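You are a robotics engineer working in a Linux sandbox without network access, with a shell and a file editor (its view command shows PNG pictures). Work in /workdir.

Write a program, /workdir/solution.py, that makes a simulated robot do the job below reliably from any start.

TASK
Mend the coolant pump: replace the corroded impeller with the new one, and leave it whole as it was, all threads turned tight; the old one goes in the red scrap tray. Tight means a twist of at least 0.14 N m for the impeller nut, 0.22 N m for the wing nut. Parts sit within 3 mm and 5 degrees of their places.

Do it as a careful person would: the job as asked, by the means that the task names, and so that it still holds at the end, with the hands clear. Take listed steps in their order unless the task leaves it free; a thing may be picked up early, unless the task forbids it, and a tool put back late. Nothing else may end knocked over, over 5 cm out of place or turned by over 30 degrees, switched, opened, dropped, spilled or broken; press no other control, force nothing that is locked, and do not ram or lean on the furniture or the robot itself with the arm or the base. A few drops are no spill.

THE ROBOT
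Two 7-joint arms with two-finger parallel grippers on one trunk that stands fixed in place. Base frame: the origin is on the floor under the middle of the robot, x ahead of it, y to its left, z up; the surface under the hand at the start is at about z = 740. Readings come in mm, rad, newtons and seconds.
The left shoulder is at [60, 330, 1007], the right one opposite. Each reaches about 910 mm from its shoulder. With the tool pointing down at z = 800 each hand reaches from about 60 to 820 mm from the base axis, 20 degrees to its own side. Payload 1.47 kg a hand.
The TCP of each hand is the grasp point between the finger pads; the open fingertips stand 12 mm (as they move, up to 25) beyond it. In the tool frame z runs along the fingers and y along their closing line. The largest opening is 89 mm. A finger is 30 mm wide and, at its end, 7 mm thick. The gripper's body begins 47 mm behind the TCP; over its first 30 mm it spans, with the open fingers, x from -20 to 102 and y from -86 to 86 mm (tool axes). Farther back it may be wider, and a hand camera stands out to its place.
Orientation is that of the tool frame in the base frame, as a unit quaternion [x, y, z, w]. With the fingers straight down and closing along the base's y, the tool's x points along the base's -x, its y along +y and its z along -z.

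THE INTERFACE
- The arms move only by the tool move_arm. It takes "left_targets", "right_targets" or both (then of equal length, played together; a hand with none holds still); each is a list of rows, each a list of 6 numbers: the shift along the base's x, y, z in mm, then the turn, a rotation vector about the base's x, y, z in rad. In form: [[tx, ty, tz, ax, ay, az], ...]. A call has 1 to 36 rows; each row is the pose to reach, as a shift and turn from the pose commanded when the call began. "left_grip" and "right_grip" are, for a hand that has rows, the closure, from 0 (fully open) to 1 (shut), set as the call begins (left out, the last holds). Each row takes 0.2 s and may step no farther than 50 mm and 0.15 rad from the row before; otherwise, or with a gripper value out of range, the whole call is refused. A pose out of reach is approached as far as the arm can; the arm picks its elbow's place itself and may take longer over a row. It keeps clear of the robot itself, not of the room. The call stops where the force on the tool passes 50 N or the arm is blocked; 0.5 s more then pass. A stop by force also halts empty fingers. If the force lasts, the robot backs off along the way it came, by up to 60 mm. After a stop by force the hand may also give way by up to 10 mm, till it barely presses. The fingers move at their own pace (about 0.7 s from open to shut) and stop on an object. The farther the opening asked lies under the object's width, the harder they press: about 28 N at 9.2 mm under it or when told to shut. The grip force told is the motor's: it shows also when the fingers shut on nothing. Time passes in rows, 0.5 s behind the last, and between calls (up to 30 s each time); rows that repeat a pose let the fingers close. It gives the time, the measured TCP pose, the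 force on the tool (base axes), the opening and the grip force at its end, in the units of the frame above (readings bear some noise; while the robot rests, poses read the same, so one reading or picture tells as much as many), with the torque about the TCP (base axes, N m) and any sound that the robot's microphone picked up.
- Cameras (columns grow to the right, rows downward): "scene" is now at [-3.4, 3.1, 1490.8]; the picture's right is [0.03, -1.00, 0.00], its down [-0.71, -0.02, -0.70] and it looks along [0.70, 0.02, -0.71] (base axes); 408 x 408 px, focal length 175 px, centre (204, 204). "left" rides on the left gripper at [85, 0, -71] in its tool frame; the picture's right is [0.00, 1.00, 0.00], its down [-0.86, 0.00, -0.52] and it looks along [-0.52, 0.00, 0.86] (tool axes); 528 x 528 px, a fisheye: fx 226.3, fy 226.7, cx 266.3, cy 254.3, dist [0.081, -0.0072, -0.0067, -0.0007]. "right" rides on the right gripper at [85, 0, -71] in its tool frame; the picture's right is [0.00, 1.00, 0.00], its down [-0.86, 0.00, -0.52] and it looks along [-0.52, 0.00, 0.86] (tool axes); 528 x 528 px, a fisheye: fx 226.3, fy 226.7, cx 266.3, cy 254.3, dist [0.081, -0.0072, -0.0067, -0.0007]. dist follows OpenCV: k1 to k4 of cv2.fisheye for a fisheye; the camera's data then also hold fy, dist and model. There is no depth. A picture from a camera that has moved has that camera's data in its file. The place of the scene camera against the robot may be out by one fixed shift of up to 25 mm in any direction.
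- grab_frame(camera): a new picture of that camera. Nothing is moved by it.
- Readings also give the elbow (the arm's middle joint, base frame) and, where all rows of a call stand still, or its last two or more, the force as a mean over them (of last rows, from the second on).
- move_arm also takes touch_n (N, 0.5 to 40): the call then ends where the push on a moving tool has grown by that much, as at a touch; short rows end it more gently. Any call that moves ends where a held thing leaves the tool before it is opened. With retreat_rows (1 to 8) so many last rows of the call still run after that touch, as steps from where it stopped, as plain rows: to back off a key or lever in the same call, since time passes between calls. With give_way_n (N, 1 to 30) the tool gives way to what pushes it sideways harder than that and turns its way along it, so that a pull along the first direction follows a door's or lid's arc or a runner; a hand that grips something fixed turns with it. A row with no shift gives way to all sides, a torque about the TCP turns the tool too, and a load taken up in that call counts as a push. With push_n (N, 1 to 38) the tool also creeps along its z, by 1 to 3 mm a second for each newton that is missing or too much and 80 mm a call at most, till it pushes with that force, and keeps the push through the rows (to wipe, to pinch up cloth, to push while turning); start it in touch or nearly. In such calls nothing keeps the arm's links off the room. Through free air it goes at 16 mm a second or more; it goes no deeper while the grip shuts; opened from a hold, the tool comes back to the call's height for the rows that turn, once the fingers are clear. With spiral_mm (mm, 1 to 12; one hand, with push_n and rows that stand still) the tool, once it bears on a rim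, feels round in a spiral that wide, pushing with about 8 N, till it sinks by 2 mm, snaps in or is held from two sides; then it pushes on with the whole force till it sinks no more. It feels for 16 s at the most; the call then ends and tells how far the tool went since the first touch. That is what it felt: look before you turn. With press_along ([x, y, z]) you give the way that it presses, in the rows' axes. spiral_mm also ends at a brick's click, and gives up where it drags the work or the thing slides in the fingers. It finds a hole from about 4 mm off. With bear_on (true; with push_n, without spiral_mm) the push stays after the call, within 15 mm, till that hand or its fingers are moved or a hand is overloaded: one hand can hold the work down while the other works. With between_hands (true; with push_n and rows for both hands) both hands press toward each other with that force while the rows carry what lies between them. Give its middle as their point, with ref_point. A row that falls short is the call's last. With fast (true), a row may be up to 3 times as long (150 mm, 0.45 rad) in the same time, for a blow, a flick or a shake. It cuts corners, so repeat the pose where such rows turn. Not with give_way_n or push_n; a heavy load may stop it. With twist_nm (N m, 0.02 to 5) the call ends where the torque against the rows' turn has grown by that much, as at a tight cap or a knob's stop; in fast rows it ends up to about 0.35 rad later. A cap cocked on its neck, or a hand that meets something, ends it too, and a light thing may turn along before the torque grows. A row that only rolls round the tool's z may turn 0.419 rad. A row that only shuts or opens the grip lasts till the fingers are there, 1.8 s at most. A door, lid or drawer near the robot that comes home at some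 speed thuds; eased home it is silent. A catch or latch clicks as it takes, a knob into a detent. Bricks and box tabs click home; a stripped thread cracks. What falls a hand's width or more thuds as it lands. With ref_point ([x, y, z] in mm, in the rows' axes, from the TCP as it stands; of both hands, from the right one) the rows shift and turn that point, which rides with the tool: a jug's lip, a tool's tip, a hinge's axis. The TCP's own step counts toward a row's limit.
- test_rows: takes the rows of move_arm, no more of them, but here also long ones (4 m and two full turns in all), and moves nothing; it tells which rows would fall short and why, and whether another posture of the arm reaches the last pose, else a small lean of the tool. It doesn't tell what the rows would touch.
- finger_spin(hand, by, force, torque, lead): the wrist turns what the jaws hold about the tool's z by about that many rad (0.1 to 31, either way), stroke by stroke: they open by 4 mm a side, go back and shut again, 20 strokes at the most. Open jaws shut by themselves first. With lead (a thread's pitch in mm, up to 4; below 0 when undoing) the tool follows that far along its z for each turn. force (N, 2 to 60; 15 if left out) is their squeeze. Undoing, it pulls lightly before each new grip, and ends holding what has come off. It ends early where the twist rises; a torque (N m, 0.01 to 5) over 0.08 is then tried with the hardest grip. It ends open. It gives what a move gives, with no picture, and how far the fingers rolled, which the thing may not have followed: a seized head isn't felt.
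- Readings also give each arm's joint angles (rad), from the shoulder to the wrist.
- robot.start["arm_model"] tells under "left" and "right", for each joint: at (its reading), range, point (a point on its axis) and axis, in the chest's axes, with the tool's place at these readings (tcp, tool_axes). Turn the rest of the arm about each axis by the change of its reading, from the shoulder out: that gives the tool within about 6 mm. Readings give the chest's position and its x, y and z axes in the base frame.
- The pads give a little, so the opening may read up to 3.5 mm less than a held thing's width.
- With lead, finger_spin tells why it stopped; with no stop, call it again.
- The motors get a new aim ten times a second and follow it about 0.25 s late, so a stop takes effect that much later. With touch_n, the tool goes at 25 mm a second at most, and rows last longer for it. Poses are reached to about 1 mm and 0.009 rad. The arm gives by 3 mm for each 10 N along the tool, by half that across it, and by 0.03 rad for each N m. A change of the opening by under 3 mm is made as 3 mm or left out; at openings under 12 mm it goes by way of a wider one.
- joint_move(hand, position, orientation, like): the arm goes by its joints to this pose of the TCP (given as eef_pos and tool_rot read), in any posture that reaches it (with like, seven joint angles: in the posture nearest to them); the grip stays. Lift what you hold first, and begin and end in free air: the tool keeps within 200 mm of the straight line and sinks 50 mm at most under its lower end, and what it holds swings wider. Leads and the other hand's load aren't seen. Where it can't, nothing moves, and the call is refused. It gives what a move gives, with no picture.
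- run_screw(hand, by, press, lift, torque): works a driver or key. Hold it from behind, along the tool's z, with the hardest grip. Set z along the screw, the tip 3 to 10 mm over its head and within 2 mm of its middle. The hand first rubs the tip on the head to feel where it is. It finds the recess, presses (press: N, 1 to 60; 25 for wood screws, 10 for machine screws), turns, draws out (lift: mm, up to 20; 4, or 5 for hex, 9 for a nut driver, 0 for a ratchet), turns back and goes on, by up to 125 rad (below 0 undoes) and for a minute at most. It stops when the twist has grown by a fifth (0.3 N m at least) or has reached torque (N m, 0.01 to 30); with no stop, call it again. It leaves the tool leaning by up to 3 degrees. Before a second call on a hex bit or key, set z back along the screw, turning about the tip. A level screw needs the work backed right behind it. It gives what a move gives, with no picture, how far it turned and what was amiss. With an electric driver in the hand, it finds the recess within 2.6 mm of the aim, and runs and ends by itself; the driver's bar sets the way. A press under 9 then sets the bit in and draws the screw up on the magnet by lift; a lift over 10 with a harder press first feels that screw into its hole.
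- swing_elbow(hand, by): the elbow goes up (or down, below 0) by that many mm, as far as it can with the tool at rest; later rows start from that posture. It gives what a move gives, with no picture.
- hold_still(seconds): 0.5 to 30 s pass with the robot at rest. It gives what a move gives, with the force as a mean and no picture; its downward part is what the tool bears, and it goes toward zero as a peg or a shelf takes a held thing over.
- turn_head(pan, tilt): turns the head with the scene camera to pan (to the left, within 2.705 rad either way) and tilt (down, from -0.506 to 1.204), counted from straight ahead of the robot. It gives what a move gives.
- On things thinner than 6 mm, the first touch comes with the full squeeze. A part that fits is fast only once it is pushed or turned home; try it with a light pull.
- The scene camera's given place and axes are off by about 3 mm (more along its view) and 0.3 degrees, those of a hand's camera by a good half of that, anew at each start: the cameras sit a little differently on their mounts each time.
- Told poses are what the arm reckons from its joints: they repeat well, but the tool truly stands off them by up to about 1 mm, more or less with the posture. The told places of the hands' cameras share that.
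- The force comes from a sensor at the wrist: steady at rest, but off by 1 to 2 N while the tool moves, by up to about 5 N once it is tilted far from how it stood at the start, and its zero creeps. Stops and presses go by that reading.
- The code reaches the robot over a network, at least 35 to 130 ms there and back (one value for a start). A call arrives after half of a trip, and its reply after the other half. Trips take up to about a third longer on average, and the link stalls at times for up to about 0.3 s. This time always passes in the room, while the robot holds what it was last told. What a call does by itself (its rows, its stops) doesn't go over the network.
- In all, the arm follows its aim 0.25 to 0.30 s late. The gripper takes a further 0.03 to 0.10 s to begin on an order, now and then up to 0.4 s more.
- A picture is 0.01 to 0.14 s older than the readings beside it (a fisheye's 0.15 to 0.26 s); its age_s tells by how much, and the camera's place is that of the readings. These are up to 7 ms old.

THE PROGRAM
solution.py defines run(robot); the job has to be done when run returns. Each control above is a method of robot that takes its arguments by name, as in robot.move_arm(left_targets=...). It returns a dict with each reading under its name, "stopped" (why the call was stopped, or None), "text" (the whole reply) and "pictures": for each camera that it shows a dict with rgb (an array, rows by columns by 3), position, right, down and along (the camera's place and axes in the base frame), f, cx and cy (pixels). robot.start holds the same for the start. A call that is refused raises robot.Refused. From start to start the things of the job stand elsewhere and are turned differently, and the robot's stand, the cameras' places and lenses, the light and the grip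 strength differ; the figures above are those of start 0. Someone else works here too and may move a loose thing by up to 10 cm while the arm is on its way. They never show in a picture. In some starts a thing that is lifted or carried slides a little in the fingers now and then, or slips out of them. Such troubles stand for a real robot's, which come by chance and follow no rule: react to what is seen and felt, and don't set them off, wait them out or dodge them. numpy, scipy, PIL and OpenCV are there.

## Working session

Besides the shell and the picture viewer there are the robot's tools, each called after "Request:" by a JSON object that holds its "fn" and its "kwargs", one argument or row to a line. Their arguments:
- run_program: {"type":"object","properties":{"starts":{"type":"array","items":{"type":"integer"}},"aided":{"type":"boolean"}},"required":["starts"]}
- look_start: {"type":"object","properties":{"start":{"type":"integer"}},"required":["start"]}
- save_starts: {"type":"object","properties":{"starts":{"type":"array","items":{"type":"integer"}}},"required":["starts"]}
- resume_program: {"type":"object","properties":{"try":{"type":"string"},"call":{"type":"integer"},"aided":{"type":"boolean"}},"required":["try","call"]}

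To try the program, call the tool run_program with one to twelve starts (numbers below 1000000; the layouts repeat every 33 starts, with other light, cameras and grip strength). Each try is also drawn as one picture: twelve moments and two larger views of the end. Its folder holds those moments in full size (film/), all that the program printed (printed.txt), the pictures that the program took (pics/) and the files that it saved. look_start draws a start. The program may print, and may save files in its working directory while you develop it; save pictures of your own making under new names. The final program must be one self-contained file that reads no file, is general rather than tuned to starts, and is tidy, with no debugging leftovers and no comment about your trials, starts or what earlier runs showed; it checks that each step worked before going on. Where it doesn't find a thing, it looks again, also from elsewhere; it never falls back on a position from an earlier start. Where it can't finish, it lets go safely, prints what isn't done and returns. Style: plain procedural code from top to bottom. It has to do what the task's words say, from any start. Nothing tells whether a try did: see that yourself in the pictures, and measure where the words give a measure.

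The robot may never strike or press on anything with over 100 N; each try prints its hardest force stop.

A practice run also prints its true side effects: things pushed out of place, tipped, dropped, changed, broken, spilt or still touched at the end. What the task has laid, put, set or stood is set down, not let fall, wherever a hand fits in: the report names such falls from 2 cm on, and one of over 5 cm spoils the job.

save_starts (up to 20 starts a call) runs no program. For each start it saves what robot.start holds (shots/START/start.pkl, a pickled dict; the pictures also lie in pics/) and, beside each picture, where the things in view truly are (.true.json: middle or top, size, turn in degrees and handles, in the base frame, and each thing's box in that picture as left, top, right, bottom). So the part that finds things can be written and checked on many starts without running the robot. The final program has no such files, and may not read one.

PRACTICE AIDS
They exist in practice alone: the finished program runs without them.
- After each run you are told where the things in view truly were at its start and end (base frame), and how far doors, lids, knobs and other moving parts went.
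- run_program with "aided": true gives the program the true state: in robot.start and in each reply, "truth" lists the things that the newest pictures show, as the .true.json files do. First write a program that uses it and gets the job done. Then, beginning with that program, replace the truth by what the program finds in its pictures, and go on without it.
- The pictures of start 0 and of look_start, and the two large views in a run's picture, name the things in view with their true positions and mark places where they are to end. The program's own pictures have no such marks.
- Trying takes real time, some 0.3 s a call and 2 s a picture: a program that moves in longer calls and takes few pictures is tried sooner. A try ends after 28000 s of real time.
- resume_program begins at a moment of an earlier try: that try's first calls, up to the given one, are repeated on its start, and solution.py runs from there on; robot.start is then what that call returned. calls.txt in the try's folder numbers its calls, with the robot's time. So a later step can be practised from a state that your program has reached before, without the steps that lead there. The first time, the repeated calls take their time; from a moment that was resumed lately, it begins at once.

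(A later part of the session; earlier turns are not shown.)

```bash
cd /workdir && sed -n 420,860p sol.py
```

```text
        else:
            scores.append(((sides[0] - sides[1]) / (sides[0] + sides[1] + 0.08)).mean(1))
    return np.concatenate(scores)


def match(view, name, edges, pose, z, reach, swing=0.0, blur=0.0, allowed=None):
    """The best pose of a set of edges within reach and swing of a guess, and its score."""
    size = np.abs(edges[:, :2]).max()
    pixel = distance([*pose[:2], z + edges[:, 2].max()], view.position) / view.f
    blur = step = max(blur, 1.2 * pixel, 1.0)
    while step > 0.15:
        n, m = int(np.ceil(reach / step)), int(np.ceil(swing * size / step))
        poses = pose + np.mgrid[-n:n + 1, -n:n + 1, -m:m + 1].reshape(3, -1).T * [step, step, step / size]
        if allowed:
            poses = poses[allowed(poses[:, :2])]
            if not len(poses):
                return pose, -1.0
        scores = contrast(view, name, edges, poses, z, blur)
        pose = poses[scores.argmax()]
        reach, swing, step = min(reach, step), min(swing, step / size), step / 3
    return pose, scores.max()


def refine(view, name, edges, pose, z):
    """Fit a pose to the steepest slopes across a set of edges, to a fraction of a pixel."""
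    pose, across = np.array(pose), np.linspace(-1.8, 1.8, 37)
    size = np.abs(edges[:, :2]).max()
    lever = (edges[:, 0] * edges[:, 4] - edges[:, 1] * edges[:, 3]) / size
    for _ in range(3):
        points, normals = (np.array([turned(v, pose[2]) for v in edges[:, k:k + 2]]) for k in (0, 3))
        lines = pose[:2] + points[:, None] + normals[:, None] * across[:, None]
        slope = np.gradient(sample(view, name, at_height(lines, z + edges[:, 2:3])), axis=1)
        peak = slope.max(1)
        weight = np.clip(slope - peak[:, None] / 2, 0, None) + 1e-9
        found = weight @ across / weight.sum(1)
        sharp = peak > max(0.35 * np.median(peak), 0)
        model = np.c_[normals, lever, np.ones(len(edges))][sharp]
        fit = least_squares(lambda x: np.r_[model @ x - found[sharp], x * [0.02, 0.02, 0.02, 0.3]],
                            np.zeros(4), loss='cauchy', f_scale=0.2)
        pose += fit.x[:3] / [1, 1, size]
    return pose


def far_side(view, edges, pose):
    """Those edges of a hole that do not face the camera: seen aslant, the near ones are hidden or faint."""
    towards = turned(view.position[:2] - pose[:2], -pose[2])
    return edges[edges[:, 3:] @ towards < 0.4 * max(np.linalg.norm(towards), 60)]


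def measure(view, part, xy, foot, reach, yaw=0.0, least=0.22):
    """The pose (x, y, yaw) of an upright part's bore near a guess, or None."""
    (name, edges), pose = part.bore, np.r_[xy, yaw]
    if part in job.wings:
        edges = far_side(view, edges, pose)
    pose, score = match(view, name, edges, pose, foot, reach)
    if score < least:
        return None
    return refine(view, name, edges, pose, foot)


def cover_plate(view, pose, foot, swing, edges):
    """The pose of the cover's plate by its holes or its outline, nearest to a guess; None if it does not show."""
    found, _ = match(view, 'pale', edges, pose, foot, 0, swing)
    if edges is COVER_HOLES:
        edges = far_side(view, edges, found)
    found, score = match(view, 'pale', edges, found, foot, 2, 0.03)
    if score < 0.1:
        return None
    found = refine(view, 'pale', edges, found, foot)
    return np.r_[found[:2], pose[2] + wrapped(found[2] - pose[2], PI)]


def from_above(view, xy, count, pixel, z):
    """A grid round xy at height z, and the logarithm of the picture's brightness on it."""
    grid = xy + pixel * np.dstack(np.meshgrid(*[np.arange(-count, count + 1)] * 2))
    return grid, np.log(sample(view, 'pale', at_height(grid, z)) + 0.1)


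def edge_field(image, floor):
    """The direction of the edges in an image, whichever side of them is brighter."""
    slope = cv2.Sobel(image, -1, 1, 0) + 1j * cv2.Sobel(image, -1, 0, 1)
    field = slope ** 2 / (np.abs(slope) ** 2 + floor ** 2)
    return np.dstack([field.real, field.imag]).astype('f4')


def sketch(view, solids, xy, count, pixel, z):
    """The edges that solids show to the camera, drawn on a grid round xy at height z."""
    image = np.zeros((2 * count + 1,) * 2, 'u1')
    far_first = sorted(solids, key=lambda solid: -distance(solid.mean(0), view.position))
    for solid, grey in zip(far_first, (255, 90, 170, 250, 130)):
        rays = solid - view.position
        flat = view.position[:2] + rays[:, :2] * (z - view.position[2]) / rays[:, 2:]
        corners = (16 * ((flat - xy) / pixel + count)).astype('i4')
        cv2.fillConvexPoly(image, cv2.convexHull(corners), grey, cv2.LINE_AA, 4)
    field = edge_field(cv2.GaussianBlur(image / np.float32(255), (0, 0), 0.7), 1.0)
    return field / np.linalg.norm(field, axis=2).sum()


def repose(views, nut, xy, reach):
    """How a nut near xy most likely lies: its waist's place, its lean and the yaw of a hand that would right it."""
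    pixel, size, count = 0.7, 45, int(reach / 0.7)
    fields = [edge_field(from_above(view, xy, size + count, pixel, nut.foot)[1], 0.25) for view in views]
    best = Record(score=-1.0)
    for lean, roll in nut.rests:
        for yaw in np.arange(36 if lean else 18) * PI / 18:
            turn = Rotation.from_euler('ZYZ', [yaw, -lean, roll])
            solids = [turn.apply(solid - [0, 0, nut.waist]) for solid in nut.solids]
            solids = [solid + [*xy, nut.foot - np.vstack(solids)[:, 2].min()] for solid in solids]
            fits = [cv2.matchTemplate(field, sketch(view, solids, xy, size, pixel, nut.foot), cv2.TM_CCORR)
                    for view, field in zip(views, fields)]
            lenient = [(fit + cv2.dilate(fit, np.ones((7, 7)))) / 2 for fit in fits]
            _, score, _, at = cv2.minMaxLoc(np.mean(lenient, axis=0))
            if score > best.score:
                best = Record(score=score, xy=xy + pixel * (np.array(at) - count), lean=lean, yaw=yaw)
    return best


def in_plain_view(view, points):
    """Which points the hand's own fingers and the picture's rim leave in view."""
    u, v = project(view, points)
    return (v < 272) & (np.hypot(u - view.cx, v - view.cy) < 240)


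def behind_pump(view, points, margin):
    """Which points are hidden by the pump's flange or outlet."""
    hidden = np.zeros(points.shape[:-1], bool)
    for x, y, radius, top in pump_posts():
        if top > FLANGE - 5:
            share = (FLANGE - 3 - view.position[2]) / (points[..., 2:] - view.position[2])
            hidden |= distance(view.position[:2] + share * (points - view.position)[..., :2], [x, y]) < radius + margin
    return hidden


def spot_wing(view, part, allowed):
    """Find a wing nut, upright or not, among the specks of a picture."""
    grid, image = from_above(view, view.position[:2], 160, 1.5, TABLE + 8)
    detail = cv2.GaussianBlur(np.abs(image - cv2.GaussianBlur(image, (0, 0), 1.5)), (0, 0), 5)
    specks = grid[(detail == cv2.dilate(detail, np.ones((11, 11)))) & (detail > 0.03)]
    specks = [xy for xy in specks[allowed(specks)] if depth_in_tray(xy) < -8 and xy[0] > job.pump.xy[0] - 365
              and (np.abs(turned(xy - job.pump.xy, -job.pump.yaw)) - BASE).max() > 3]
    specks = sorted(specks, key=lambda xy: distance(xy, part.xy))[:10]
    best = max((repose([view], part, xy, 10) for xy in specks), key=lambda lie: lie.score, default=None)
    if best is None or best.score < 0.28:
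        return False
    part.xy = best.xy
    return True


def spot(view, part, ruled_out=()):
    """Look for a part anywhere on the bench in a picture and note its place; tells whether it shows."""
    name, edges, blur = part.blob
    taken, back = [(xy, 20) for xy in ruled_out], job.back - 120 * (part.solids is not None)
    if name == 'pale':
        taken += [(other.xy + at * unit(other.yaw), radius + 4) for other in job.parts
                  if other is not part and other.xy is not None for at, radius, _ in other.posts]

    def allowed(xy):
        points = at_height(xy, part.foot + edges[0, 2])
        good = in_plain_view(view, points) & (xy[:, 0] < back) & (np.abs(xy[:, 1]) < 560)
        if job.pump is not None:
            good &= ~behind_pump(view, points, 3)
        for centre, radius in taken:
            good &= distance(xy, centre) > radius
        return good

    if part in job.wings:
        return spot_wing(view, part, allowed)
    reach = min(1.1 * (view.position[2] - part.foot), 420)
    for _ in range(8):
        pose, score = match(view, name, edges, np.r_[view.position[:2], 0], part.foot, reach, 0, blur, allowed)
        if score < {'pale': 0.2, 'brown': 0.48}.get(name, 0.3):
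            break
        found = np.r_[pose[:2], part.yaw]
        if part is job.cover:
            found = cover_plate(view, found, part.foot, PI / 2, COVER_OUTLINE)
        if found is not None:
            part.xy, part.yaw = pose[:2], found[2]
            return True
        taken.append((pose[:2], 12))
    return False


def spot_tray(view):
    """Look for the red tray and note its outline; tells whether most of it shows, or part of it in its known place."""
    grid = view.position[:2] + 2.0 * np.dstack(np.meshgrid(*[np.arange(-230, 231)] * 2))
    points = at_height(grid, TABLE + 15)
    red = (sample(view, 'red', points) > 0.5) & ~behind_pump(view, points, 5) & (grid[..., 0] < job.back + 80)
    red = cv2.morphologyEx(red.astype('u1'), cv2.MORPH_OPEN, np.ones((3, 3)))
    _, labels, stats, _ = cv2.connectedComponentsWithStats(cv2.dilate(red, np.ones((7, 7))))
    if len(stats) < 2:
        return False
    patch = (labels == 1 + stats[1:, cv2.CC_STAT_AREA].argmax()) & (red > 0)
    outline = cv2.convexHull(grid[patch].astype('f4'))
    area = cv2.contourArea(outline)
    if job.tray and 7000 < area < 13500 and min(map(depth_in_tray, outline[:, 0])) > -8:
        return True
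    if not 9000 < area < 22000:
        return False
    job.tray = Record(outline=outline, xy=np.array(cv2.minAreaRect(outline)[0]))
    return True


def depth_in_tray(xy):
    return cv2.pointPolygonTest(job.tray.outline, (float(xy[0]), float(xy[1])), True)


def nearest_arm(xy):
    return min(job.arms, key=lambda arm: distance(xy, arm.shoulder[:2]) - 120 * (arm is job.active))


def lookouts(near=None):
    """Pictures of the bench from ever other places, beginning over a point of interest."""
    stations = [] if near is None else [(near + d, 950) for d in ((0, 0), (0, 130), (0, -130), (-130, 0))]
    stations += [((600, 0), 1080)] + [((x, y), 950) for x in (660, 440) for y in (-280, 0, 280)]
    for (x, y), z in stations:
        xy = np.array([min(x, job.back - 50) - CAMERA_OUT, y], float)
        arm = nearest_arm(xy)
        xy = within_reach(arm, xy, z)
        xy[0] = max(xy[0], 250)
        try:
            travel(arm, xy, z, arm.side * PI)
        except OutOfReach:
            continue
        yield look(arm)


def views_round(xy):
    """Pictures of one place from all sides."""
    arm, views = nearest_arm(xy), []
    for roll, back in ALL_ROUND:
        yaw = arm.side * roll
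        try:
            travel(arm, within_reach(arm, xy + back * unit(yaw), CARRY), CARRY, yaw, gap=FULL_GAP)
        except OutOfReach:
            continue
        views.append(look(arm))
    if not views:
        raise OutOfReach('no hand gets near enough to look')
    return views


def search(part, ruled_out=()):
    if not any(spot(view, part, ruled_out) for view in lookouts(part.xy)):
        raise Missing(f'the {part.name} is nowhere to be seen')


def search_tray():
    if not any(spot_tray(view) for view in lookouts(job.tray and job.tray.xy)):
        raise Unfinished('the scrap tray is nowhere to be seen')


# ---------------------------------------------------------------- reach and clearance

def stretch(arm, xy, z, yaw, tilt):
    """The way from shoulder to wrist at a pose."""
    axis = orientation(yaw, tilt).apply([0, 0, 1])
    out = np.r_[xy, z] - 247 * axis - arm.shoulder
    along = out @ axis
    return np.hypot(along, np.linalg.norm(out - along * axis) - 76)


def within_reach(arm, xy, z):
    """The place nearest to xy at which the hand can stand upright."""
    while stretch(arm, xy, z, 0, 0) > STRETCH:
        xy = xy + 0.01 * (arm.shoulder[:2] - xy)
    return xy


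def pump_posts():
    """The pump's fixed bulk as upright cylinders (x, y, radius, top)."""
    if job.pump is None:
        return []
    posts = [(0, 0, 41, FLANGE), (0, 0, 5, 839)]
    posts += [(*(BASE - 11) * [x, y], 11, 750) for x in np.linspace(-1, 1, 7) for y in np.linspace(-1, 1, 5)]
    for s in (-1, 1):
        posts += [(30 * s, 0, 27, FLANGE), (STUD * s, 0, 13, FLANGE), (STUD * s, 0, 5, 839), (15 * s, -38, 17, 805)]
    posts += [(19, out, 13, 822) for out in (45, 60, 75)]
    return [(*job.pump.xy + turned(post, job.pump.yaw), *post[2:]) for post in posts]


def obstacles(but, foot):
    """All that stands in the way of a part at this height, as upright cylinders."""
    posts = pump_posts()
    for part in job.parts:
        if part is not but and part.xy is not None:
            posts += [(*part.xy + at * unit(part.yaw), radius, part.foot + top) for at, radius, top in part.posts]
    corners = cv2.boxPoints(cv2.minAreaRect(job.tray.outline))
    for a, b in zip(corners, np.roll(corners, 1, axis=0)):
        posts += [(*point, 3, TABLE + 25) for point in np.linspace(a, b, 10)]
    return np.array([post for post in posts if post[3] > foot])


def hand_points(gap):
    """Points on the fingers, the gripper's body and the wrist, in the tool frame; the camera's are the last."""
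    points = [(x, s * (gap / 2 + out), z) for x in (-15, 0, 15) for s in (-1, 1)
              for out, z in ((-8, FINGERTIP), (0, FINGERTIP), (8, FINGERTIP), (17, 0), (30, -20), (42, -35))]
    points += [(x, y, -47) for x in np.linspace(-20, 102, 9) for y in np.linspace(-86, 86, 13)]
    points += [(x, y, z) for x, z in ((0, -77), (-45, -77), (-60, -160), (-130, -247)) for y in (-45, 0, 45)]
    points += [(102, y, -47) for y in (-20, 20)]
    return np.array(points, float)


def stance(arm, part, xy, foot, tilts, yaws=YAWS, gap=None):
    """The best (cost, yaw, tilt) for having a part in the fingers at a place, or None if there is none."""
    yaws = [yaw for yaw in yaws if ROLL_RANGE[0] <= arm.side * yaw <= ROLL_RANGE[1]]
    posts = obstacles(part, foot + 26 * (part is job.cover))        # the cover's own plate lies under the fingers
    z, hand, choices = foot + part.grip, hand_points(gap or part.gap), []
    for tilt in tilts:
        for yaw in yaws:
            length = max(stretch(arm, xy, height, yaw, tilt) for height in (z, CARRY))
            if length > STRETCH:
                continue
            if any(distance(xy, pose[:2]) < 50 and abs(yaw - pose[3]) < 1 and tilt == pose[4] for pose in arm.no_go):
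                continue
            points = np.r_[xy, z] + orientation(yaw, tilt).apply(hand)
            clear = np.maximum(distance(points[:, None, :2], posts[:, :2]) - posts[:, 2],
                               2 * (points[:, 2:] - posts[:, 3])).min()
            if clear > 4:
                beyond = max(points[-2:, 0].max() - max(job.back - 20, xy[0] + 40), 0)
                cost = 3 * max(20 - clear, 0) + beyond + 120 * tilt + 0.5 * max(length - STRETCH + 15, 0)
                if part in job.wings and part.xy is not None:
                    cost += 40 * abs(wrapped(yaw - part.yaw, PI))
                choices.append((cost + 2 * abs(yaw - arm.pose[3]), yaw, tilt))
    return min(choices, default=None)


def best_stance(part, xy, tilts, yaws, gap=None):
    """The arm that best gets at a part on the bench and its stance, or twice None."""
    options = [(arm, stance(arm, part, xy, part.foot, tilts, yaws, gap)) for arm in job.arms]
    return min((option for option in options if option[1]), default=(None, None),
               key=lambda option: option[1][0] - 10 * (option[0] is job.active))


def grip_yaws(part):
    """The yaws in which a part can be gripped: the cover along its length, a wing nut across its wings."""
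    turns = np.arange(-6, 7) * PI
    if part is job.cover:
        return part.yaw - PI / 2 + turns
    if part in job.wings:
        return np.add.outer(part.yaw + turns, [0, -0.4, 0.4, -0.8, 0.8]).ravel()
    return YAWS


def parking_yaws(arm, xy, tilt):
    """The cover is put down across the bench; a steeply tilted hand has to point away from its shoulder."""
    if tilt > TILTS[-1]:
        out = xy - arm.shoulder[:2]
        return [arm.side * PI + bearing(out)] if np.linalg.norm(out) > 430 else []
    return arm.side * PI + np.linspace(-0.6, 0.6, 5) if arm.held is job.cover else YAWS


def free_spot(arm, taker, tilt, refused):
    """A clear place in front of the pump, and a yaw, at which this arm can put its part for the taker to fetch."""
    part = arm.held
    others = [(p.xy, p.room) for p in job.parts if p is not part and p.xy is not None and p.foot < TABLE + 10]
    others += [(job.tray.xy, 105), (job.pump.xy, 220 - part.room)] + [(xy, 20) for xy in refused]
    spots = job.pump.xy + np.mgrid[-280:-59:20, -400:401:20].reshape(2, -1).T
    spots = spots[(spots[:, 1] * arm.side > -170) & (spots[:, 1] * taker.side > -170)]
    spots = spots[np.argsort(distance(spots, job.pump.xy + [-170, 130 * taker.side]))]
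    space = np.min([distance(spots, centre) / (room + part.room) for centre, room in others], axis=0)
    for least in (1, 0.85, 0.72):
        for xy in spots[space > least]:
            choice = stance(arm, part, xy, TABLE, [tilt], parking_yaws(arm, xy, tilt))
            if choice and choice[0] < 15 / least ** 2 + 120 * tilt:
                if stretch(taker, xy, CARRY, 0, 0) < STRETCH - 40 * least:
                    return xy, choice[1]
    raise Unfinished(f'there is no room to put down the {part.name}')


# ---------------------------------------------------------------- handling parts on the bench

def take(arm, part):
    arm.held, part.xy = part, None
    part.grip_yaw = part.yaw - arm.pose[3]


def let_go(arm, foot):
    part, arm.held = arm.held, None
    part.xy, part.yaw, part.foot = arm.pose[:2].copy(), arm.pose[3] + part.grip_yaw, foot
    move(arm, gap=max(part.gap, min(reading(arm, 'finger_gap') + 10, FULL_GAP)))


def set_down(arm, xy, foot, yaw, tilt):
    """Lower the held part till it stands and let go; keeps it if it meets nothing at that height."""
    z = foot + arm.held.grip
    if tilt > TILTS[-1]:
        rise(arm)
        travel(arm, xy, CARRY, yaw)
    travel(arm, xy, z + HOVER, yaw, tilt)
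    check_load(arm)
    if move(arm, z=z + 18, step=5, touch_n=4) or not move(arm, z=foot + FINGERTIP - 5, step=2, touch_n=3):
        return False
    let_go(arm, foot)
    move(arm, z=z + HOVER)
    return True


def park(arm, taker, tilt=None, yaw=None):
    """Put the held part on the bench, within the taker's reach."""
    part, tilt, refused = arm.held, arm.pose[4] if tilt is None else tilt, []
    for _ in range(8):
        xy, easy_yaw = free_spot(arm, taker, tilt, refused)
        try:
            if set_down(arm, xy, TABLE, easy_yaw if yaw is None else yaw, tilt):
                return
        except Dropped:
            return recover(arm, part)
        except OutOfReach:
            if arm.held is None:
                return
        refused.append(xy)
    raise Unfinished(f'the {part.name} cannot be put down')


def pinch(part, xy, yaw=0.0):
    """Grip a part by its waist, however it lies; returns the arm that holds it, or None.

    The given yaw is best. Hard by an obstacle, only the edge of the fingers gets at it.
    """
    nearest = min(obstacles(part, part.foot), key=lambda post: distance(post[:2], xy) - post[2])
    turns, away = np.arange(-4, 5) * PI, bearing(xy - nearest[:2])
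    ways = [(xy, [0.0], yaw + turns[::2]), (xy, [0.0], yaw + turns[1::2]), (xy, [0.0], YAWS),
            (xy + 11 * unit(away), [0.0, 0.35, 0.55], YAWS[np.abs(wrapped(YAWS - away, PI)) < 0.6])]
    for xy, tilts, yaws in ways:
        arm, choice = best_stance(part, xy, tilts, yaws, part.span)
        if choice:
            break
    else:
        raise OutOfReach(f'the {part.name} lies where no hand gets at it')
    travel(arm, xy, CARRY, choice[1])
    travel(arm, xy, part.foot + part.grip + HOVER, *choice[1:], part.span)
    if not move(arm, z=part.foot + part.grip + 4, step=5, touch_n=4):
        move(arm, z=part.foot + 15, step=1.5, touch_n=3)
    move(arm, z=arm.pose[2] + max(2, part.span / 5 - 10))       # wide open fingers grow longer as they close
    with suppress(Dropped, Jolted):
        if close(arm) > 8 and not move(arm, z=arm.pose[2] + 20, step=4, touch_n=10):
            take(arm, part)
            return arm
    move(arm, gap=part.span)
    rise(arm)
    return None
```

```bash
cd /workdir && sed -n 860,1230p sol.py
```

```text
    return None


def turn_over(nut, lie):
    """Lay a fallen nut down tilted towards upright; failing that, in the open and facing the way that allows it.

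    Tells whether the fingers got hold of it.
    """
    arm = pinch(nut, lie.xy, lie.yaw)
    if arm is None:
        return False
    off = wrapped(lie.yaw - arm.pose[3], PI if lie.lean == PI else 2 * PI)
    if arm.pose[4] or not lie.lean:
        park(arm, arm)
    elif abs(off) < 0.2:
        park(arm, arm, lie.lean - PI / 2 if PI / 2 < lie.lean < PI else STEEPEST)
    else:
        park(arm, arm, 0.0, arm.side * PI - np.clip(off, -PI / 2, PI / 2))
    rise(arm)
    return True


def find(part, ruled_out=()):
    """Search the bench for a part that is not where it was left; a nut is also stood up where a hand gets at it."""
    ruled_out = list(ruled_out)
    for _ in range(14):
        part.foot = TABLE
        search(part, ruled_out)
        if depth_in_tray(part.xy) > 0:
            part.foot = TRAY
        if part.solids is None:
            return
        try:
            lie = repose(views_round(part.xy), part, part.xy, 16)
            if lie.score < (0.33 if part is job.nut else 0.22):
                ruled_out.append(part.xy)
                continue
            part.xy, part.yaw = lie.xy, lie.yaw + PI / 2
            if not lie.lean and best_stance(part, part.xy, TILTS, grip_yaws(part))[1]:
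                return
            if not turn_over(part, lie) and lie.score < 0.3:
                ruled_out.append(part.xy)
        except OutOfReach:
            continue
    raise Unfinished(f'the {part.name} cannot be stood up again')


def spot_on_pump(view, part):
    """How a part lies that has fallen on top of the pump; None if it does not show."""
    pump = job.pump

    def on_top(xy):
        return np.any([distance(xy, pump.xy + at * unit(pump.yaw)) < radius for at, radius, _ in job.cover.posts], 0)

    if part in job.wings:
        places = [pump.xy + turned(at, pump.yaw) for at in product((-48, -26, 26, 48), (-22, 0, 22))]
        lies = [repose([view], part, xy, 11) for xy in places]
        lies = [lie for lie in lies if lie.score > 0.35 and all(distance(lie.xy, w.home) > 12 for w in job.wings)]
        return max(lies, key=lambda lie: lie.score, default=None)
    name, edges, blur = part.blob
    name = 'dark brown' if part is job.old else name
    pose, score = match(view, name, edges, np.r_[pump.xy, 0], part.foot, STUD + 13, 0, blur, on_top)
    return Record(xy=pose[:2], yaw=0.0) if score > 0.28 else None


def take_off_again(part):
    """Put a part aside that may have fallen back onto its stud or shaft; tells whether it was there."""
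    with suppress(Missing):
        put_aside(part)
        return True
    move(part.arm, gap=part.gap)
    rise(part.arm)
    return False


def pick_off_pump(part):
    """If a fallen part lies on top of the pump where a hand gets at it, put it on the bench."""
    arm, part.foot = part.arm, part.seat if part in job.wings else FLANGE
    for attempt in range(4):
        with suppress(OutOfReach):
            travel(arm, job.pump.xy - [CAMERA_OUT, 0], CARRY, arm.side * PI, gap=FULL_GAP)
            lie = spot_on_pump(look(arm), part)
            if lie is None:
                return
            if attempt == 0 and distance(lie.xy, part.home) < 12:
                if take_off_again(part):
                    return
            elif hand := pinch(part, lie.xy, lie.yaw):
                return park(hand, arm, 0.0)


def recover(arm, part):
    """After a slip, get the part to stand on the bench; it may also lie on the pump, or back on its stud or shaft.

    What is easily mistaken for something else on the bench is looked for on the pump first.
    The cover is not left where it may lie on other parts.
    """
    print(f'The {part.name} slipped out of the fingers.')
    arm.held, part.xy = None, arm.pose[:2].copy()
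    move(arm, gap=part.gap)
    rise(arm)
    if part in (*job.wings, job.old) and distance(part.xy, job.pump.xy) < 140:
        pick_off_pump(part)
    for remedy in (pick_off_pump, take_off_again):
        with suppress(Missing):
            find(part)
            break
        remedy(part)
    else:
        find(part)
    if part is job.cover and sum(p.foot == TABLE and distance(p.xy, part.xy) < 115 for p in job.parts) > 1:
        fetch(arm, part)
        park(arm, arm)


def in_hand(arm):
    """Where the held part sits against the TCP: (x, y) along the hand's yaw, and its turn; None if it is askew."""
    part, view, tcp, yaw = arm.held, look(arm), place(arm), heading(arm, arm.pose[3])
    foot = tcp[2] - part.grip
    bore = pose = measure(view, part, tcp[:2], foot, 7, yaw + part.grip_yaw, 0.1)
    if bore is not None and part is job.cover:
        pose = cover_plate(view, bore, foot, 0.15, COVER_HOLES)
    if pose is None or max(distance(pose[:2], tcp[:2]), distance(pose[:2], bore[:2])) > 2.6:
        return None
    return np.r_[turned(pose[:2] - tcp[:2], -yaw), pose[2] - yaw]


def inspect(view, part):
    """Correct a part's place from close by; tells whether it stands about where it was thought to."""
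    name, edges, blur = part.blob
    xy, reach = part.xy, 14
    if name in HUES:
        pose, score = match(view, name, edges, np.r_[xy, 0], part.foot, 20, 0, blur)
        if score < 0.25:
            return False
        xy, reach = pose[:2], 7
    pose = measure(view, part, xy, part.foot, reach, part.yaw)
    if pose is None:
        return False
    if part is job.cover:
        plate = cover_plate(view, pose, part.foot, PI / 2, COVER_HOLES)
        if plate is None:
            return False
        part.yaw = plate[2]
    part.xy = pose[:2]
    return True


def shows_collar(view, nut):
    """Whether the round nut stands on its head: its collar then casts a dark step between its bore and its rim."""
    fan = unit(bearing(view.position[:2] - nut.xy) + np.linspace(-0.8, 0.8, 17)).T
    arcs = nut.xy + np.multiply.outer([6, 7.75, 9.25], fan)
    inner, step, outer = sample(view, 'bright', at_height(arcs, nut.foot + 14)).mean(1)
    return step < (inner + outer) / 2


def grasp(arm, part, yaw, tilt):
    """Grip the part under the hovering hand; backs off empty unless the fingers close to its width."""
    z = part.foot + part.grip + 13 * np.sin(tilt)
    move(arm, part.xy, yaw=yaw)
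    if not move(arm, z=z, step=5, touch_n=4) or place(arm)[2] < z + 3:
        settle(arm)
        width = close(arm)
        if holds(arm, part):
            take(arm, part)
            return True
        if part in job.wings and width > part.width:
            part.yaw += PI / 2
    move(arm, z=z + HOVER, gap=part.gap)
    return False


def pick_up(arm, part, tilt):
    """Get an upright part from the bench into this hand, by way of a nearer place if it is out of reach."""
    ruled_out, fumbles = [], 0
    for _ in range(9):
        direct = stance(arm, part, part.xy, part.foot, [tilt], grip_yaws(part))
        hand, choice = (arm, direct) if direct else best_stance(part, part.xy, TILTS, grip_yaws(part))
        if fumbles == 3 or not (choice or part.solids):
            break
        aim, turn, view = part.xy, part.yaw, None
        if choice:
            try:
                travel(hand, aim, part.foot + part.grip + HOVER, *choice[1:], part.gap)
            except OutOfReach:
                continue
            view = look(hand)
        if view is None or not inspect(view, part):
            ruled_out.append(part.xy)
            find(part, ruled_out[1:])
        elif part is job.nut and shows_collar(view, part):
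            turn_over(part, Record(xy=part.xy, lean=PI, yaw=hand.pose[3]))
            find(part)
        elif distance(part.xy, aim) < 7 and abs(part.yaw - turn) < 0.12:
            if not grasp(hand, part, choice[1] + part.yaw - turn, choice[2]):
                fumbles += 1
            elif direct:
                return
            else:
                park(hand, arm)
    raise Missing(f'the {part.name} does not stand upright')


def fetch(arm, part, tilt=0.0):
    """Pick a part up. One that lies askew is first laid down anew; the corroded impeller is kept as it comes."""
    for _ in range(4):
        last_seen = part.xy
        with suppress(Missing):
            return pick_up(arm, part, tilt)
        part.xy = last_seen
        find(part)
        with suppress(OutOfReach):
            if hand := pinch(part, part.xy):
                if part is job.old:
                    return
                park(hand, arm, 0.0)
    raise Unfinished(f'the {part.name} cannot be picked up')


# ---------------------------------------------------------------- finding the pump

def survey():
    """Find the pump, the new impeller and the scrap tray."""
    job.cover.foot = FLANGE
    for view in lookouts():
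        if spot(view, job.cover):
            job.pump = Record(xy=job.cover.xy, yaw=job.cover.yaw)
            job.back = job.pump.xy[0] + 200
            break
    else:
        raise Unfinished('the pump is nowhere to be seen')
    caps = [job.pump.xy + turned((19, 80), job.pump.yaw + flip) for flip in (0, PI)]
    brass = [sample(view, 'brass', at_height(cap + np.dstack(np.mgrid[-10:11, -10:11]), 812)).sum() for cap in caps]
    job.pump.yaw += PI * (brass[1] > brass[0])
    if not spot_tray(view):
        search_tray()
    if not spot(view, job.new):
        search(job.new)


def shift_frame(arm, error):
    arm.bias += error
    arm.pose[:3] -= error


def calibrate(arm):
    """Look at the cover's boss from all round, to learn this arm's and its camera's errors.

    The first arm also fixes the pump's place, and its height by a touch.
    """
    top, rays, yaws, centre = FLANGE + 36, [], [], job.pump.xy
    first = not any(a.calibrated for a in job.arms)
    for roll, back in ALL_ROUND:
        yaw = arm.side * roll
        travel(arm, within_reach(arm, centre + back * unit(yaw), CARRY), CARRY, yaw, gap=FULL_GAP)
        view = look(arm)
        pose = measure(view, job.cover, centre, FLANGE, 12, job.pump.yaw)
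        if pose is None:
            continue
        if back:
            centre = pose[:2]
        rays.append((view.position, np.r_[pose[:2], top] - view.position, attitude(arm)))
        plate = cover_plate(view, pose, FLANGE, 0.1, COVER_OUTLINE)
        yaws.append(job.pump.yaw if plate is None else plate[2])
    if len(rays) < 3:
        raise Unfinished('the cover does not show from close by')
    level = 0.0
    if first:
        if not move(arm, z=top + FINGERTIP - 8, gap=27, step=2, touch_n=3):
            raise Unfinished('the cover is not felt where it was seen')
        level = place(arm)[2] - FINGERTIP - top
        move(arm, z=CARRY)

    def misses(x):
        eyes = [(eye + turn.apply(x[2:]) - [0, 0, level], ray) for eye, ray, turn in rays]
        return np.r_[np.ravel([(eye + ray * (top - eye[2]) / ray[2])[:2] - x[:2] for eye, ray in eyes]), 0.05 * x[2:]]

    fit = least_squares(misses, np.r_[centre, 0, 0, 0])
    if np.abs(fit.fun).max() > 2:
        raise Unfinished('the views of the cover do not agree')
    if first:
        job.pump.xy, job.pump.yaw = fit.x[:2], np.median(yaws)
    arm.lens, arm.calibrated = arm.lens + fit.x[2:], True
    shift_frame(arm, np.r_[fit.x[:2] - job.pump.xy, 0])
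    for each in job.arms:
        shift_frame(each, [0, 0, level])


def note_homes(main):
    """Give each part of the pump its place, and each nut the arm that is to turn it."""
    for part in job.parts:
        part.home, part.arm = job.pump.xy.copy(), main
    for wing, end in zip(job.wings, (-1, 1)):
        wing.home += end * STUD * unit(job.pump.yaw)
        if stretch(main, wing.home, CARRY, 0, 0) > STRETCH:
            wing.arm = min(job.arms, key=lambda a: distance(wing.home, a.shoulder[:2]))
    job.wings.sort(key=lambda wing: wing.arm is main)
    for part in job.parts:
        if part is not job.new:
            part.xy, part.yaw, part.foot = part.home, job.pump.yaw, part.seat


# ---------------------------------------------------------------- taking the pump apart

def stroke_ends(arm):
    """The lower and upper yaw of a half-turn stroke."""
    return arm.side * PI - PI / 2, arm.side * PI + PI / 2


def reach_for(arm, part, yaw):
    """Feel down round a part on the pump to the height at which it is gripped."""
    z = part.seat + part.grip
    travel(arm, part.home, CARRY - 8, yaw, gap=part.gap)
    if move(arm, z=z, step=5, touch_n=4):
        move(arm, z=max(place(arm)[2] + 1.5, z))
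    return arm.pose[2] - z


def back_off(arm, part):
    """Turn a nut between the fingers off its thread by half turns, counting them, and keep it in the hand."""
    low, high = stroke_ends(arm)
    z = arm.pose[2]
    for strokes in range(1, 21):
        if not 12 < close(arm) < 40:
            raise Missing(f'the {part.name} is not between the fingers')
        before = place(arm)[:2]
        z += PITCH / 2
        part.strokes = max(part.strokes, strokes)
        wring(arm, z=z + 3, yaw=high, rest=1)
        if push(arm) > -3:
            if not move(arm, z=z + 16, step=2, touch_n=4):
                part.yaw = arm.pose[3]
                return take(arm, part)
            move(arm, z=z)
        elif strokes > 1:
            part.home = part.home + 0.4 * ((before + place(arm)[:2]) / 2 - part.home)
        move(arm, part.home, z, low, gap=part.gap)
    raise Unfinished(f'the {part.name} does not come off')


def unscrew(arm, part):
    if reach_for(arm, part, stroke_ends(arm)[0]) > 4:
        raise Missing(f'something is in the way of the {part.name}')
    back_off(arm, part)


def cover_grip_yaw(arm):
    return arm.side * PI + wrapped(job.pump.yaw - PI / 2, PI)


def lift_cover(arm, cover):
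    for _ in range(3):
        raised = reach_for(arm, cover, cover_grip_yaw(arm))
        close(arm)
        if not holds(arm, cover):
            raise Missing('the cover is not between the fingers')
        cover.yaw = job.pump.yaw
        take(arm, cover)
        if not move(arm, z=cover.entry + 8 + raised, step=3, touch_n=10):
            return
        move(arm, z=cover.seat + cover.grip, step=3, touch_n=6)
        let_go(arm, cover.seat)
    raise Unfinished('the cover does not lift off')


def wring_off(arm, impeller):
    """Wring an impeller up its shaft: turning it to and fro breaks the friction."""
    job.old.home = job.new.home = job.cover.home = job.nut.home
    ends = stroke_ends(arm)
    reach_for(arm, impeller, ends[0])
    close(arm)
```

```bash
cd /workdir && sed -n 1230,1532p sol.py
```

```text
    close(arm)
    if not holds(arm, impeller):
        raise Missing(f'the {impeller.name} is not between the fingers')
    take(arm, impeller)
    for stroke in range(1, 25):
        wring(arm, z=arm.pose[2] + 5 * (push(arm) > -11), yaw=ends[stroke % 2])
        if arm.pose[2] > impeller.entry + 4 and push(arm) > -2.5:
            return
    raise Unfinished(f'the {impeller.name} does not come off')


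def take_off(part):
    """Take a part off the pump; it ends in the hand or, after a slip, on the bench."""
    arm = part.arm
    if not arm.calibrated:
        calibrate(arm)
    try:
        if part is job.cover:
            lift_cover(arm, part)
        elif part in (job.old, job.new):
            wring_off(arm, part)
        else:
            unscrew(arm, part)
    except Dropped:
        recover(arm, part)


def put_aside(part):
    take_off(part)
    if part.arm.held:
        park(part.arm, part.arm)


def tray_place(arm, tilts):
    """The deepest place in the tray at which this arm can set the impeller: (xy, yaw, tilt), or None."""
    spots = job.tray.xy + np.mgrid[-21:22:7, -21:22:7].reshape(2, -1).T
    spots = sorted((xy for xy in spots if depth_in_tray(xy) > 43), key=lambda xy: distance(xy, job.tray.xy))
    for tilt in tilts:
        for xy in spots:
            choice = stance(arm, job.old, xy, TRAY, [tilt])
            if choice:
                return xy, choice[1], tilt
    return None


def tray_carrier():
    """The arm and tilt that suit the tray best."""
    for tilt in TILTS:
        for arm in sorted(job.arms, key=lambda a: distance(job.tray.xy, a.shoulder[:2])):
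            if tray_place(arm, [tilt]):
                return arm, tilt
    raise Unfinished('the scrap tray is out of reach')


def lies_in_tray(view):
    if not spot_tray(view):
        return False
    pose, score = match(view, *job.old.blob[:2], np.r_[job.tray.xy, 0], TRAY, 45, 0, job.old.blob[2])
    return score > 0.3 and depth_in_tray(pose) > 24


def scrap():
    """Set the corroded impeller down in the tray, changing hands over the bench where need be."""
    old, arm = job.old, job.old.arm
    for _ in range(10):
        try:
            if arm.held is None:
                arm, tilt = tray_carrier()
                fetch(arm, old, tilt)
                arm = job.active
            target = tray_place(arm, arm.pose[4:] if holds(arm, old) else TILTS)
            if target is None:
                park(arm, tray_carrier()[0])
                continue
            xy, yaw, tilt = target
            travel(arm, xy, CARRY, yaw, tilt)
            if not spot_tray(look(arm)):
                park(arm, arm)
                search_tray()
            elif depth_in_tray(xy) > 40 and set_down(arm, xy, TRAY, yaw, tilt):
                if any(lies_in_tray(view) for view in islice(lookouts(xy), 2)):
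                    return
        except Dropped:
            recover(arm, old)
        except OutOfReach:
            pass
    raise Unfinished('the corroded impeller does not get into the tray')


# ---------------------------------------------------------------- building the pump up

NUDGES = [np.zeros(2)] * 2 + [1.6 * unit(k * PI / 3) for k in (0, 3, 1, 4, 2, 5)]


def offer(arm, part, yaw, nudge, trusting):
    """Hold a part just over its stud or shaft; gives up if it is not seen to sit well in the fingers."""
    travel(arm, part.home, CARRY, yaw)
    check_load(arm)
    if not holds(arm, part):
        return False
    offset = in_hand(arm)
    if offset is None:
        if not trusting:
            return False
        offset = np.r_[0, 0, part.grip_yaw]
    if part is job.cover:
        yaw += wrapped(job.pump.yaw - yaw - offset[2], PI)
    move(arm, part.home + nudge - turned(offset, yaw), yaw=yaw)
    if move(arm, z=part.entry + 6, step=5, touch_n=4):
        return False
    settle(arm, 3)
    return True


def fit(part, yaw, seat):
    """Fetch a part and offer it to the pump till seat(arm, part) succeeds, gripping it anew after each miss."""
    arm, misses, doubts = part.arm, 0, 0
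    for _ in range(16):
        try:
            fetch(arm, part)
            if not offer(arm, part, yaw, NUDGES[misses % len(NUDGES)], doubts > 2):
                doubts += 1
            elif seat(arm, part):
                part.xy, part.foot = part.home, part.seat
                return rise(arm)
            else:
                misses += 1
                move(arm, z=part.entry + 8, step=3, touch_n=12)
            park(arm, arm)
        except Dropped:
            recover(arm, part)
    raise Unfinished(f'the {part.name} does not go on')


def press_on(arm, part):
    """Wring the new impeller down its shaft till it bears on the shoulder, then press it home."""
    ends, seated = stroke_ends(arm), part.seat + part.grip - 1.5
    move(arm, z=part.entry - 4, step=1.5, touch_n=4)
    for stroke in range(20):
        left, started = place(arm)[2] - seated, place(arm)[2] < part.entry - 5
        if stroke > 3 and not started:
            return False
        if left < 0.7 or left < 2 and push(arm) > 5:
            move(arm, z=seated - 10, step=1, touch_n=max(16 - push(arm), 4))
            move(arm, z=place(arm)[2] + 1)
            let_go(arm, part.seat)
            return True
        sink = min(5, left + 0.5) if push(arm) < (18 if started else 9) else 0
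        wring(arm, part.home if started else None, arm.pose[2] - sink, ends[stroke % 2])
    raise Unfinished('the new impeller sticks on its shaft')


def put_on(arm, part):
    """Lower the cover over its studs till it lies on the gasket; feel round if it bears on their tips."""
    seated = part.seat + part.grip
    for _ in range(4):
        if not move(arm, z=seated - 6, step=1.5, touch_n=5):
            return False
        if part.entry - 6.5 < place(arm)[2] < part.entry:
            send(arm, np.zeros((3, 6)), push_n=9, spiral_mm=4)
            arm.pose[:4] = [*place(arm), heading(arm, arm.pose[3])]
        if place(arm)[2] < seated + 2:
            let_go(arm, part.seat)
            return True
        if push(arm) > 2:
            break
    return False


def regrip(arm, part, z):
    move(arm, part.home, z, arm.pose[3] + PI, gap=part.gap)
    if not 12 < close(arm) < 40:
        raise Unfinished(f'the {part.name} is not between the fingers')


def tighten(arm, part, torque):
    """Turn a snug nut on in small steps; tells whether it takes the torque, or only ran heavy for a moment.

    A wing nut is turned to its torque. The round nut is turned on till the fingers slip round it.
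    """
    torques = []
    for _ in range(45):
        if arm.pose[3] < stroke_ends(arm)[0] - 0.2:
            regrip(arm, part, arm.pose[2])
        move(arm, yaw=arm.pose[3] - 0.06)
        torques.append(twist(arm))
        if part is job.nut:
            if len(torques) >= 10 and np.sort(torques)[-3] > torque:
                return True
        elif torques[-1] > torque:
            return True
        if len(torques) >= 8 and np.mean(torques[-4:]) < 0.06:
            return False
    raise Unfinished(f'the {part.name} does not take its torque')


def screw_on(arm, part):
    """Start a nut on its thread, test it with a pull, run it down and tighten it; one that binds is taken off again."""
    low, seated = stroke_ends(arm)[0], part.seat + part.grip
    if not move(arm, z=part.entry - 5, step=1.5, touch_n=4):
        return False
    z = arm.pose[2]
    wring(arm, part.home, z - 1.6, low, turn=0.3)
    move(arm, z=z + 2.5, rest=1)
    if push(arm) > -2.5:
        return False
    move(arm, z=z - 0.6)
    let_go(arm, part.seat)
    done = 1.0
    while done < part.strokes + 4:
        left = max(part.strokes - done - 1, 0)
        if arm.pose[3] < low + 0.3:
            regrip(arm, part, seated + left * PITCH / 2)
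        yaw = arm.pose[3]
        snug = wring(arm, z=seated + max(left - 1, 0) * PITCH / 2, yaw=low, turn=0.41 if left > 1 else 0.17,
                     twist_nm=part.snug)
        done += (yaw - arm.pose[3]) / PI
        home = done > part.strokes - 2.5
        if snug and tighten(arm, part, part.tight if home else part.snug + 0.03):
            move(arm, gap=part.gap)
            if not home:
                move(arm, yaw=low)
                back_off(arm, part)
            return home
    raise Unfinished(f'the {part.name} does not tighten')


def check():
    """Look over the finished work."""
    arm = job.cover.arm
    travel(arm, job.pump.xy, CARRY, arm.side * PI, gap=FULL_GAP)
    pose = measure(look(arm), job.cover, job.pump.xy, FLANGE, 8)
    if pose is None or distance(pose[:2], job.pump.xy) > 2.5:
        raise Unfinished('the cover does not sit in its place')
    if not any(lies_in_tray(view) for view in islice(lookouts(job.tray.xy), 3)):
        search_tray()
        find(job.old)
        scrap()


# ---------------------------------------------------------------- the job

def prepare():
    job.arms = [make_arm('left', 1), make_arm('right', -1)]
    survey()
    main = min(job.arms, key=lambda a: distance(job.pump.xy, a.shoulder[:2]) - 10 * (a is job.active))
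    calibrate(main)
    note_homes(main)


def fit_nut(part):
    fit(part, stroke_ends(part.arm)[1], screw_on)


def clear_hands():
    """Put down whatever is still held and take the hands away from the work."""
    arm = job.active
    if arm is None:
        return
    try:
        if arm.held and not move(arm, z=max(CARRY, arm.pose[2] + 5), step=3, touch_n=6):
            park(arm, arm)
    except (Unfinished, Dropped, job.robot.Refused):
        pass
    try:
        if reading(arm, 'finger_force') > 5:
            move(arm, gap=min(reading(arm, 'finger_gap') + 20, FULL_GAP))
        withdraw(arm)
    except (Unfinished, Dropped, job.robot.Refused) as trouble:
        print(f'The {arm.name} hand could not be withdrawn: {trouble}')


STEPS = [('find the pump, the new impeller and the tray', prepare),
         ('take off the first wing nut', lambda: put_aside(job.wings[0])),
         ('take off the second wing nut', lambda: put_aside(job.wings[1])),
         ('take off the cover', lambda: put_aside(job.cover)),
         ('take off the impeller nut', lambda: put_aside(job.nut)),
         ('pull the corroded impeller', lambda: take_off(job.old)),
         ('put it in the scrap tray', scrap),
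         ('fit the new impeller', lambda: fit(job.new, stroke_ends(job.new.arm)[1], press_on)),
         ('tighten the impeller nut', lambda: fit_nut(job.nut)),
         ('fit the cover', lambda: fit(job.cover, cover_grip_yaw(job.cover.arm), put_on)),
         ('tighten one wing nut', lambda: fit_nut(job.wings[1])),
         ('tighten the other wing nut', lambda: fit_nut(job.wings[0])),
         ('check the work', check)]


def run(robot):
    job.robot, job.reply = robot, robot.start
    job.active, job.pump, job.tray, job.back, job.jolts = None, None, None, 800.0, 0
    make_parts()
    for number, (_, step) in enumerate(STEPS):
        try:
            step()
            if job.active.held is None:
                withdraw(job.active)
        except (Unfinished, Dropped, robot.Refused) as trouble:
            print(f'Stopped: {str(trouble) or "a part slipped out of the fingers"}.')
            print('Not done: ' + '; '.join(words for words, _ in STEPS[number:]) + '.')
            break
    else:
        print('The pump is mended and the corroded impeller lies in the scrap tray.')
    clear_hands()
```

```bash
cd /workdir && cp sol.py solution.py && python3 -m py_compile solution.py && grep -nE "truth|open\(|pickle|import os" solution.py; ls runs | sed 's/.*start//' | sort -n | uniq | tail -5
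```

```text
420
421
422
423
424
```

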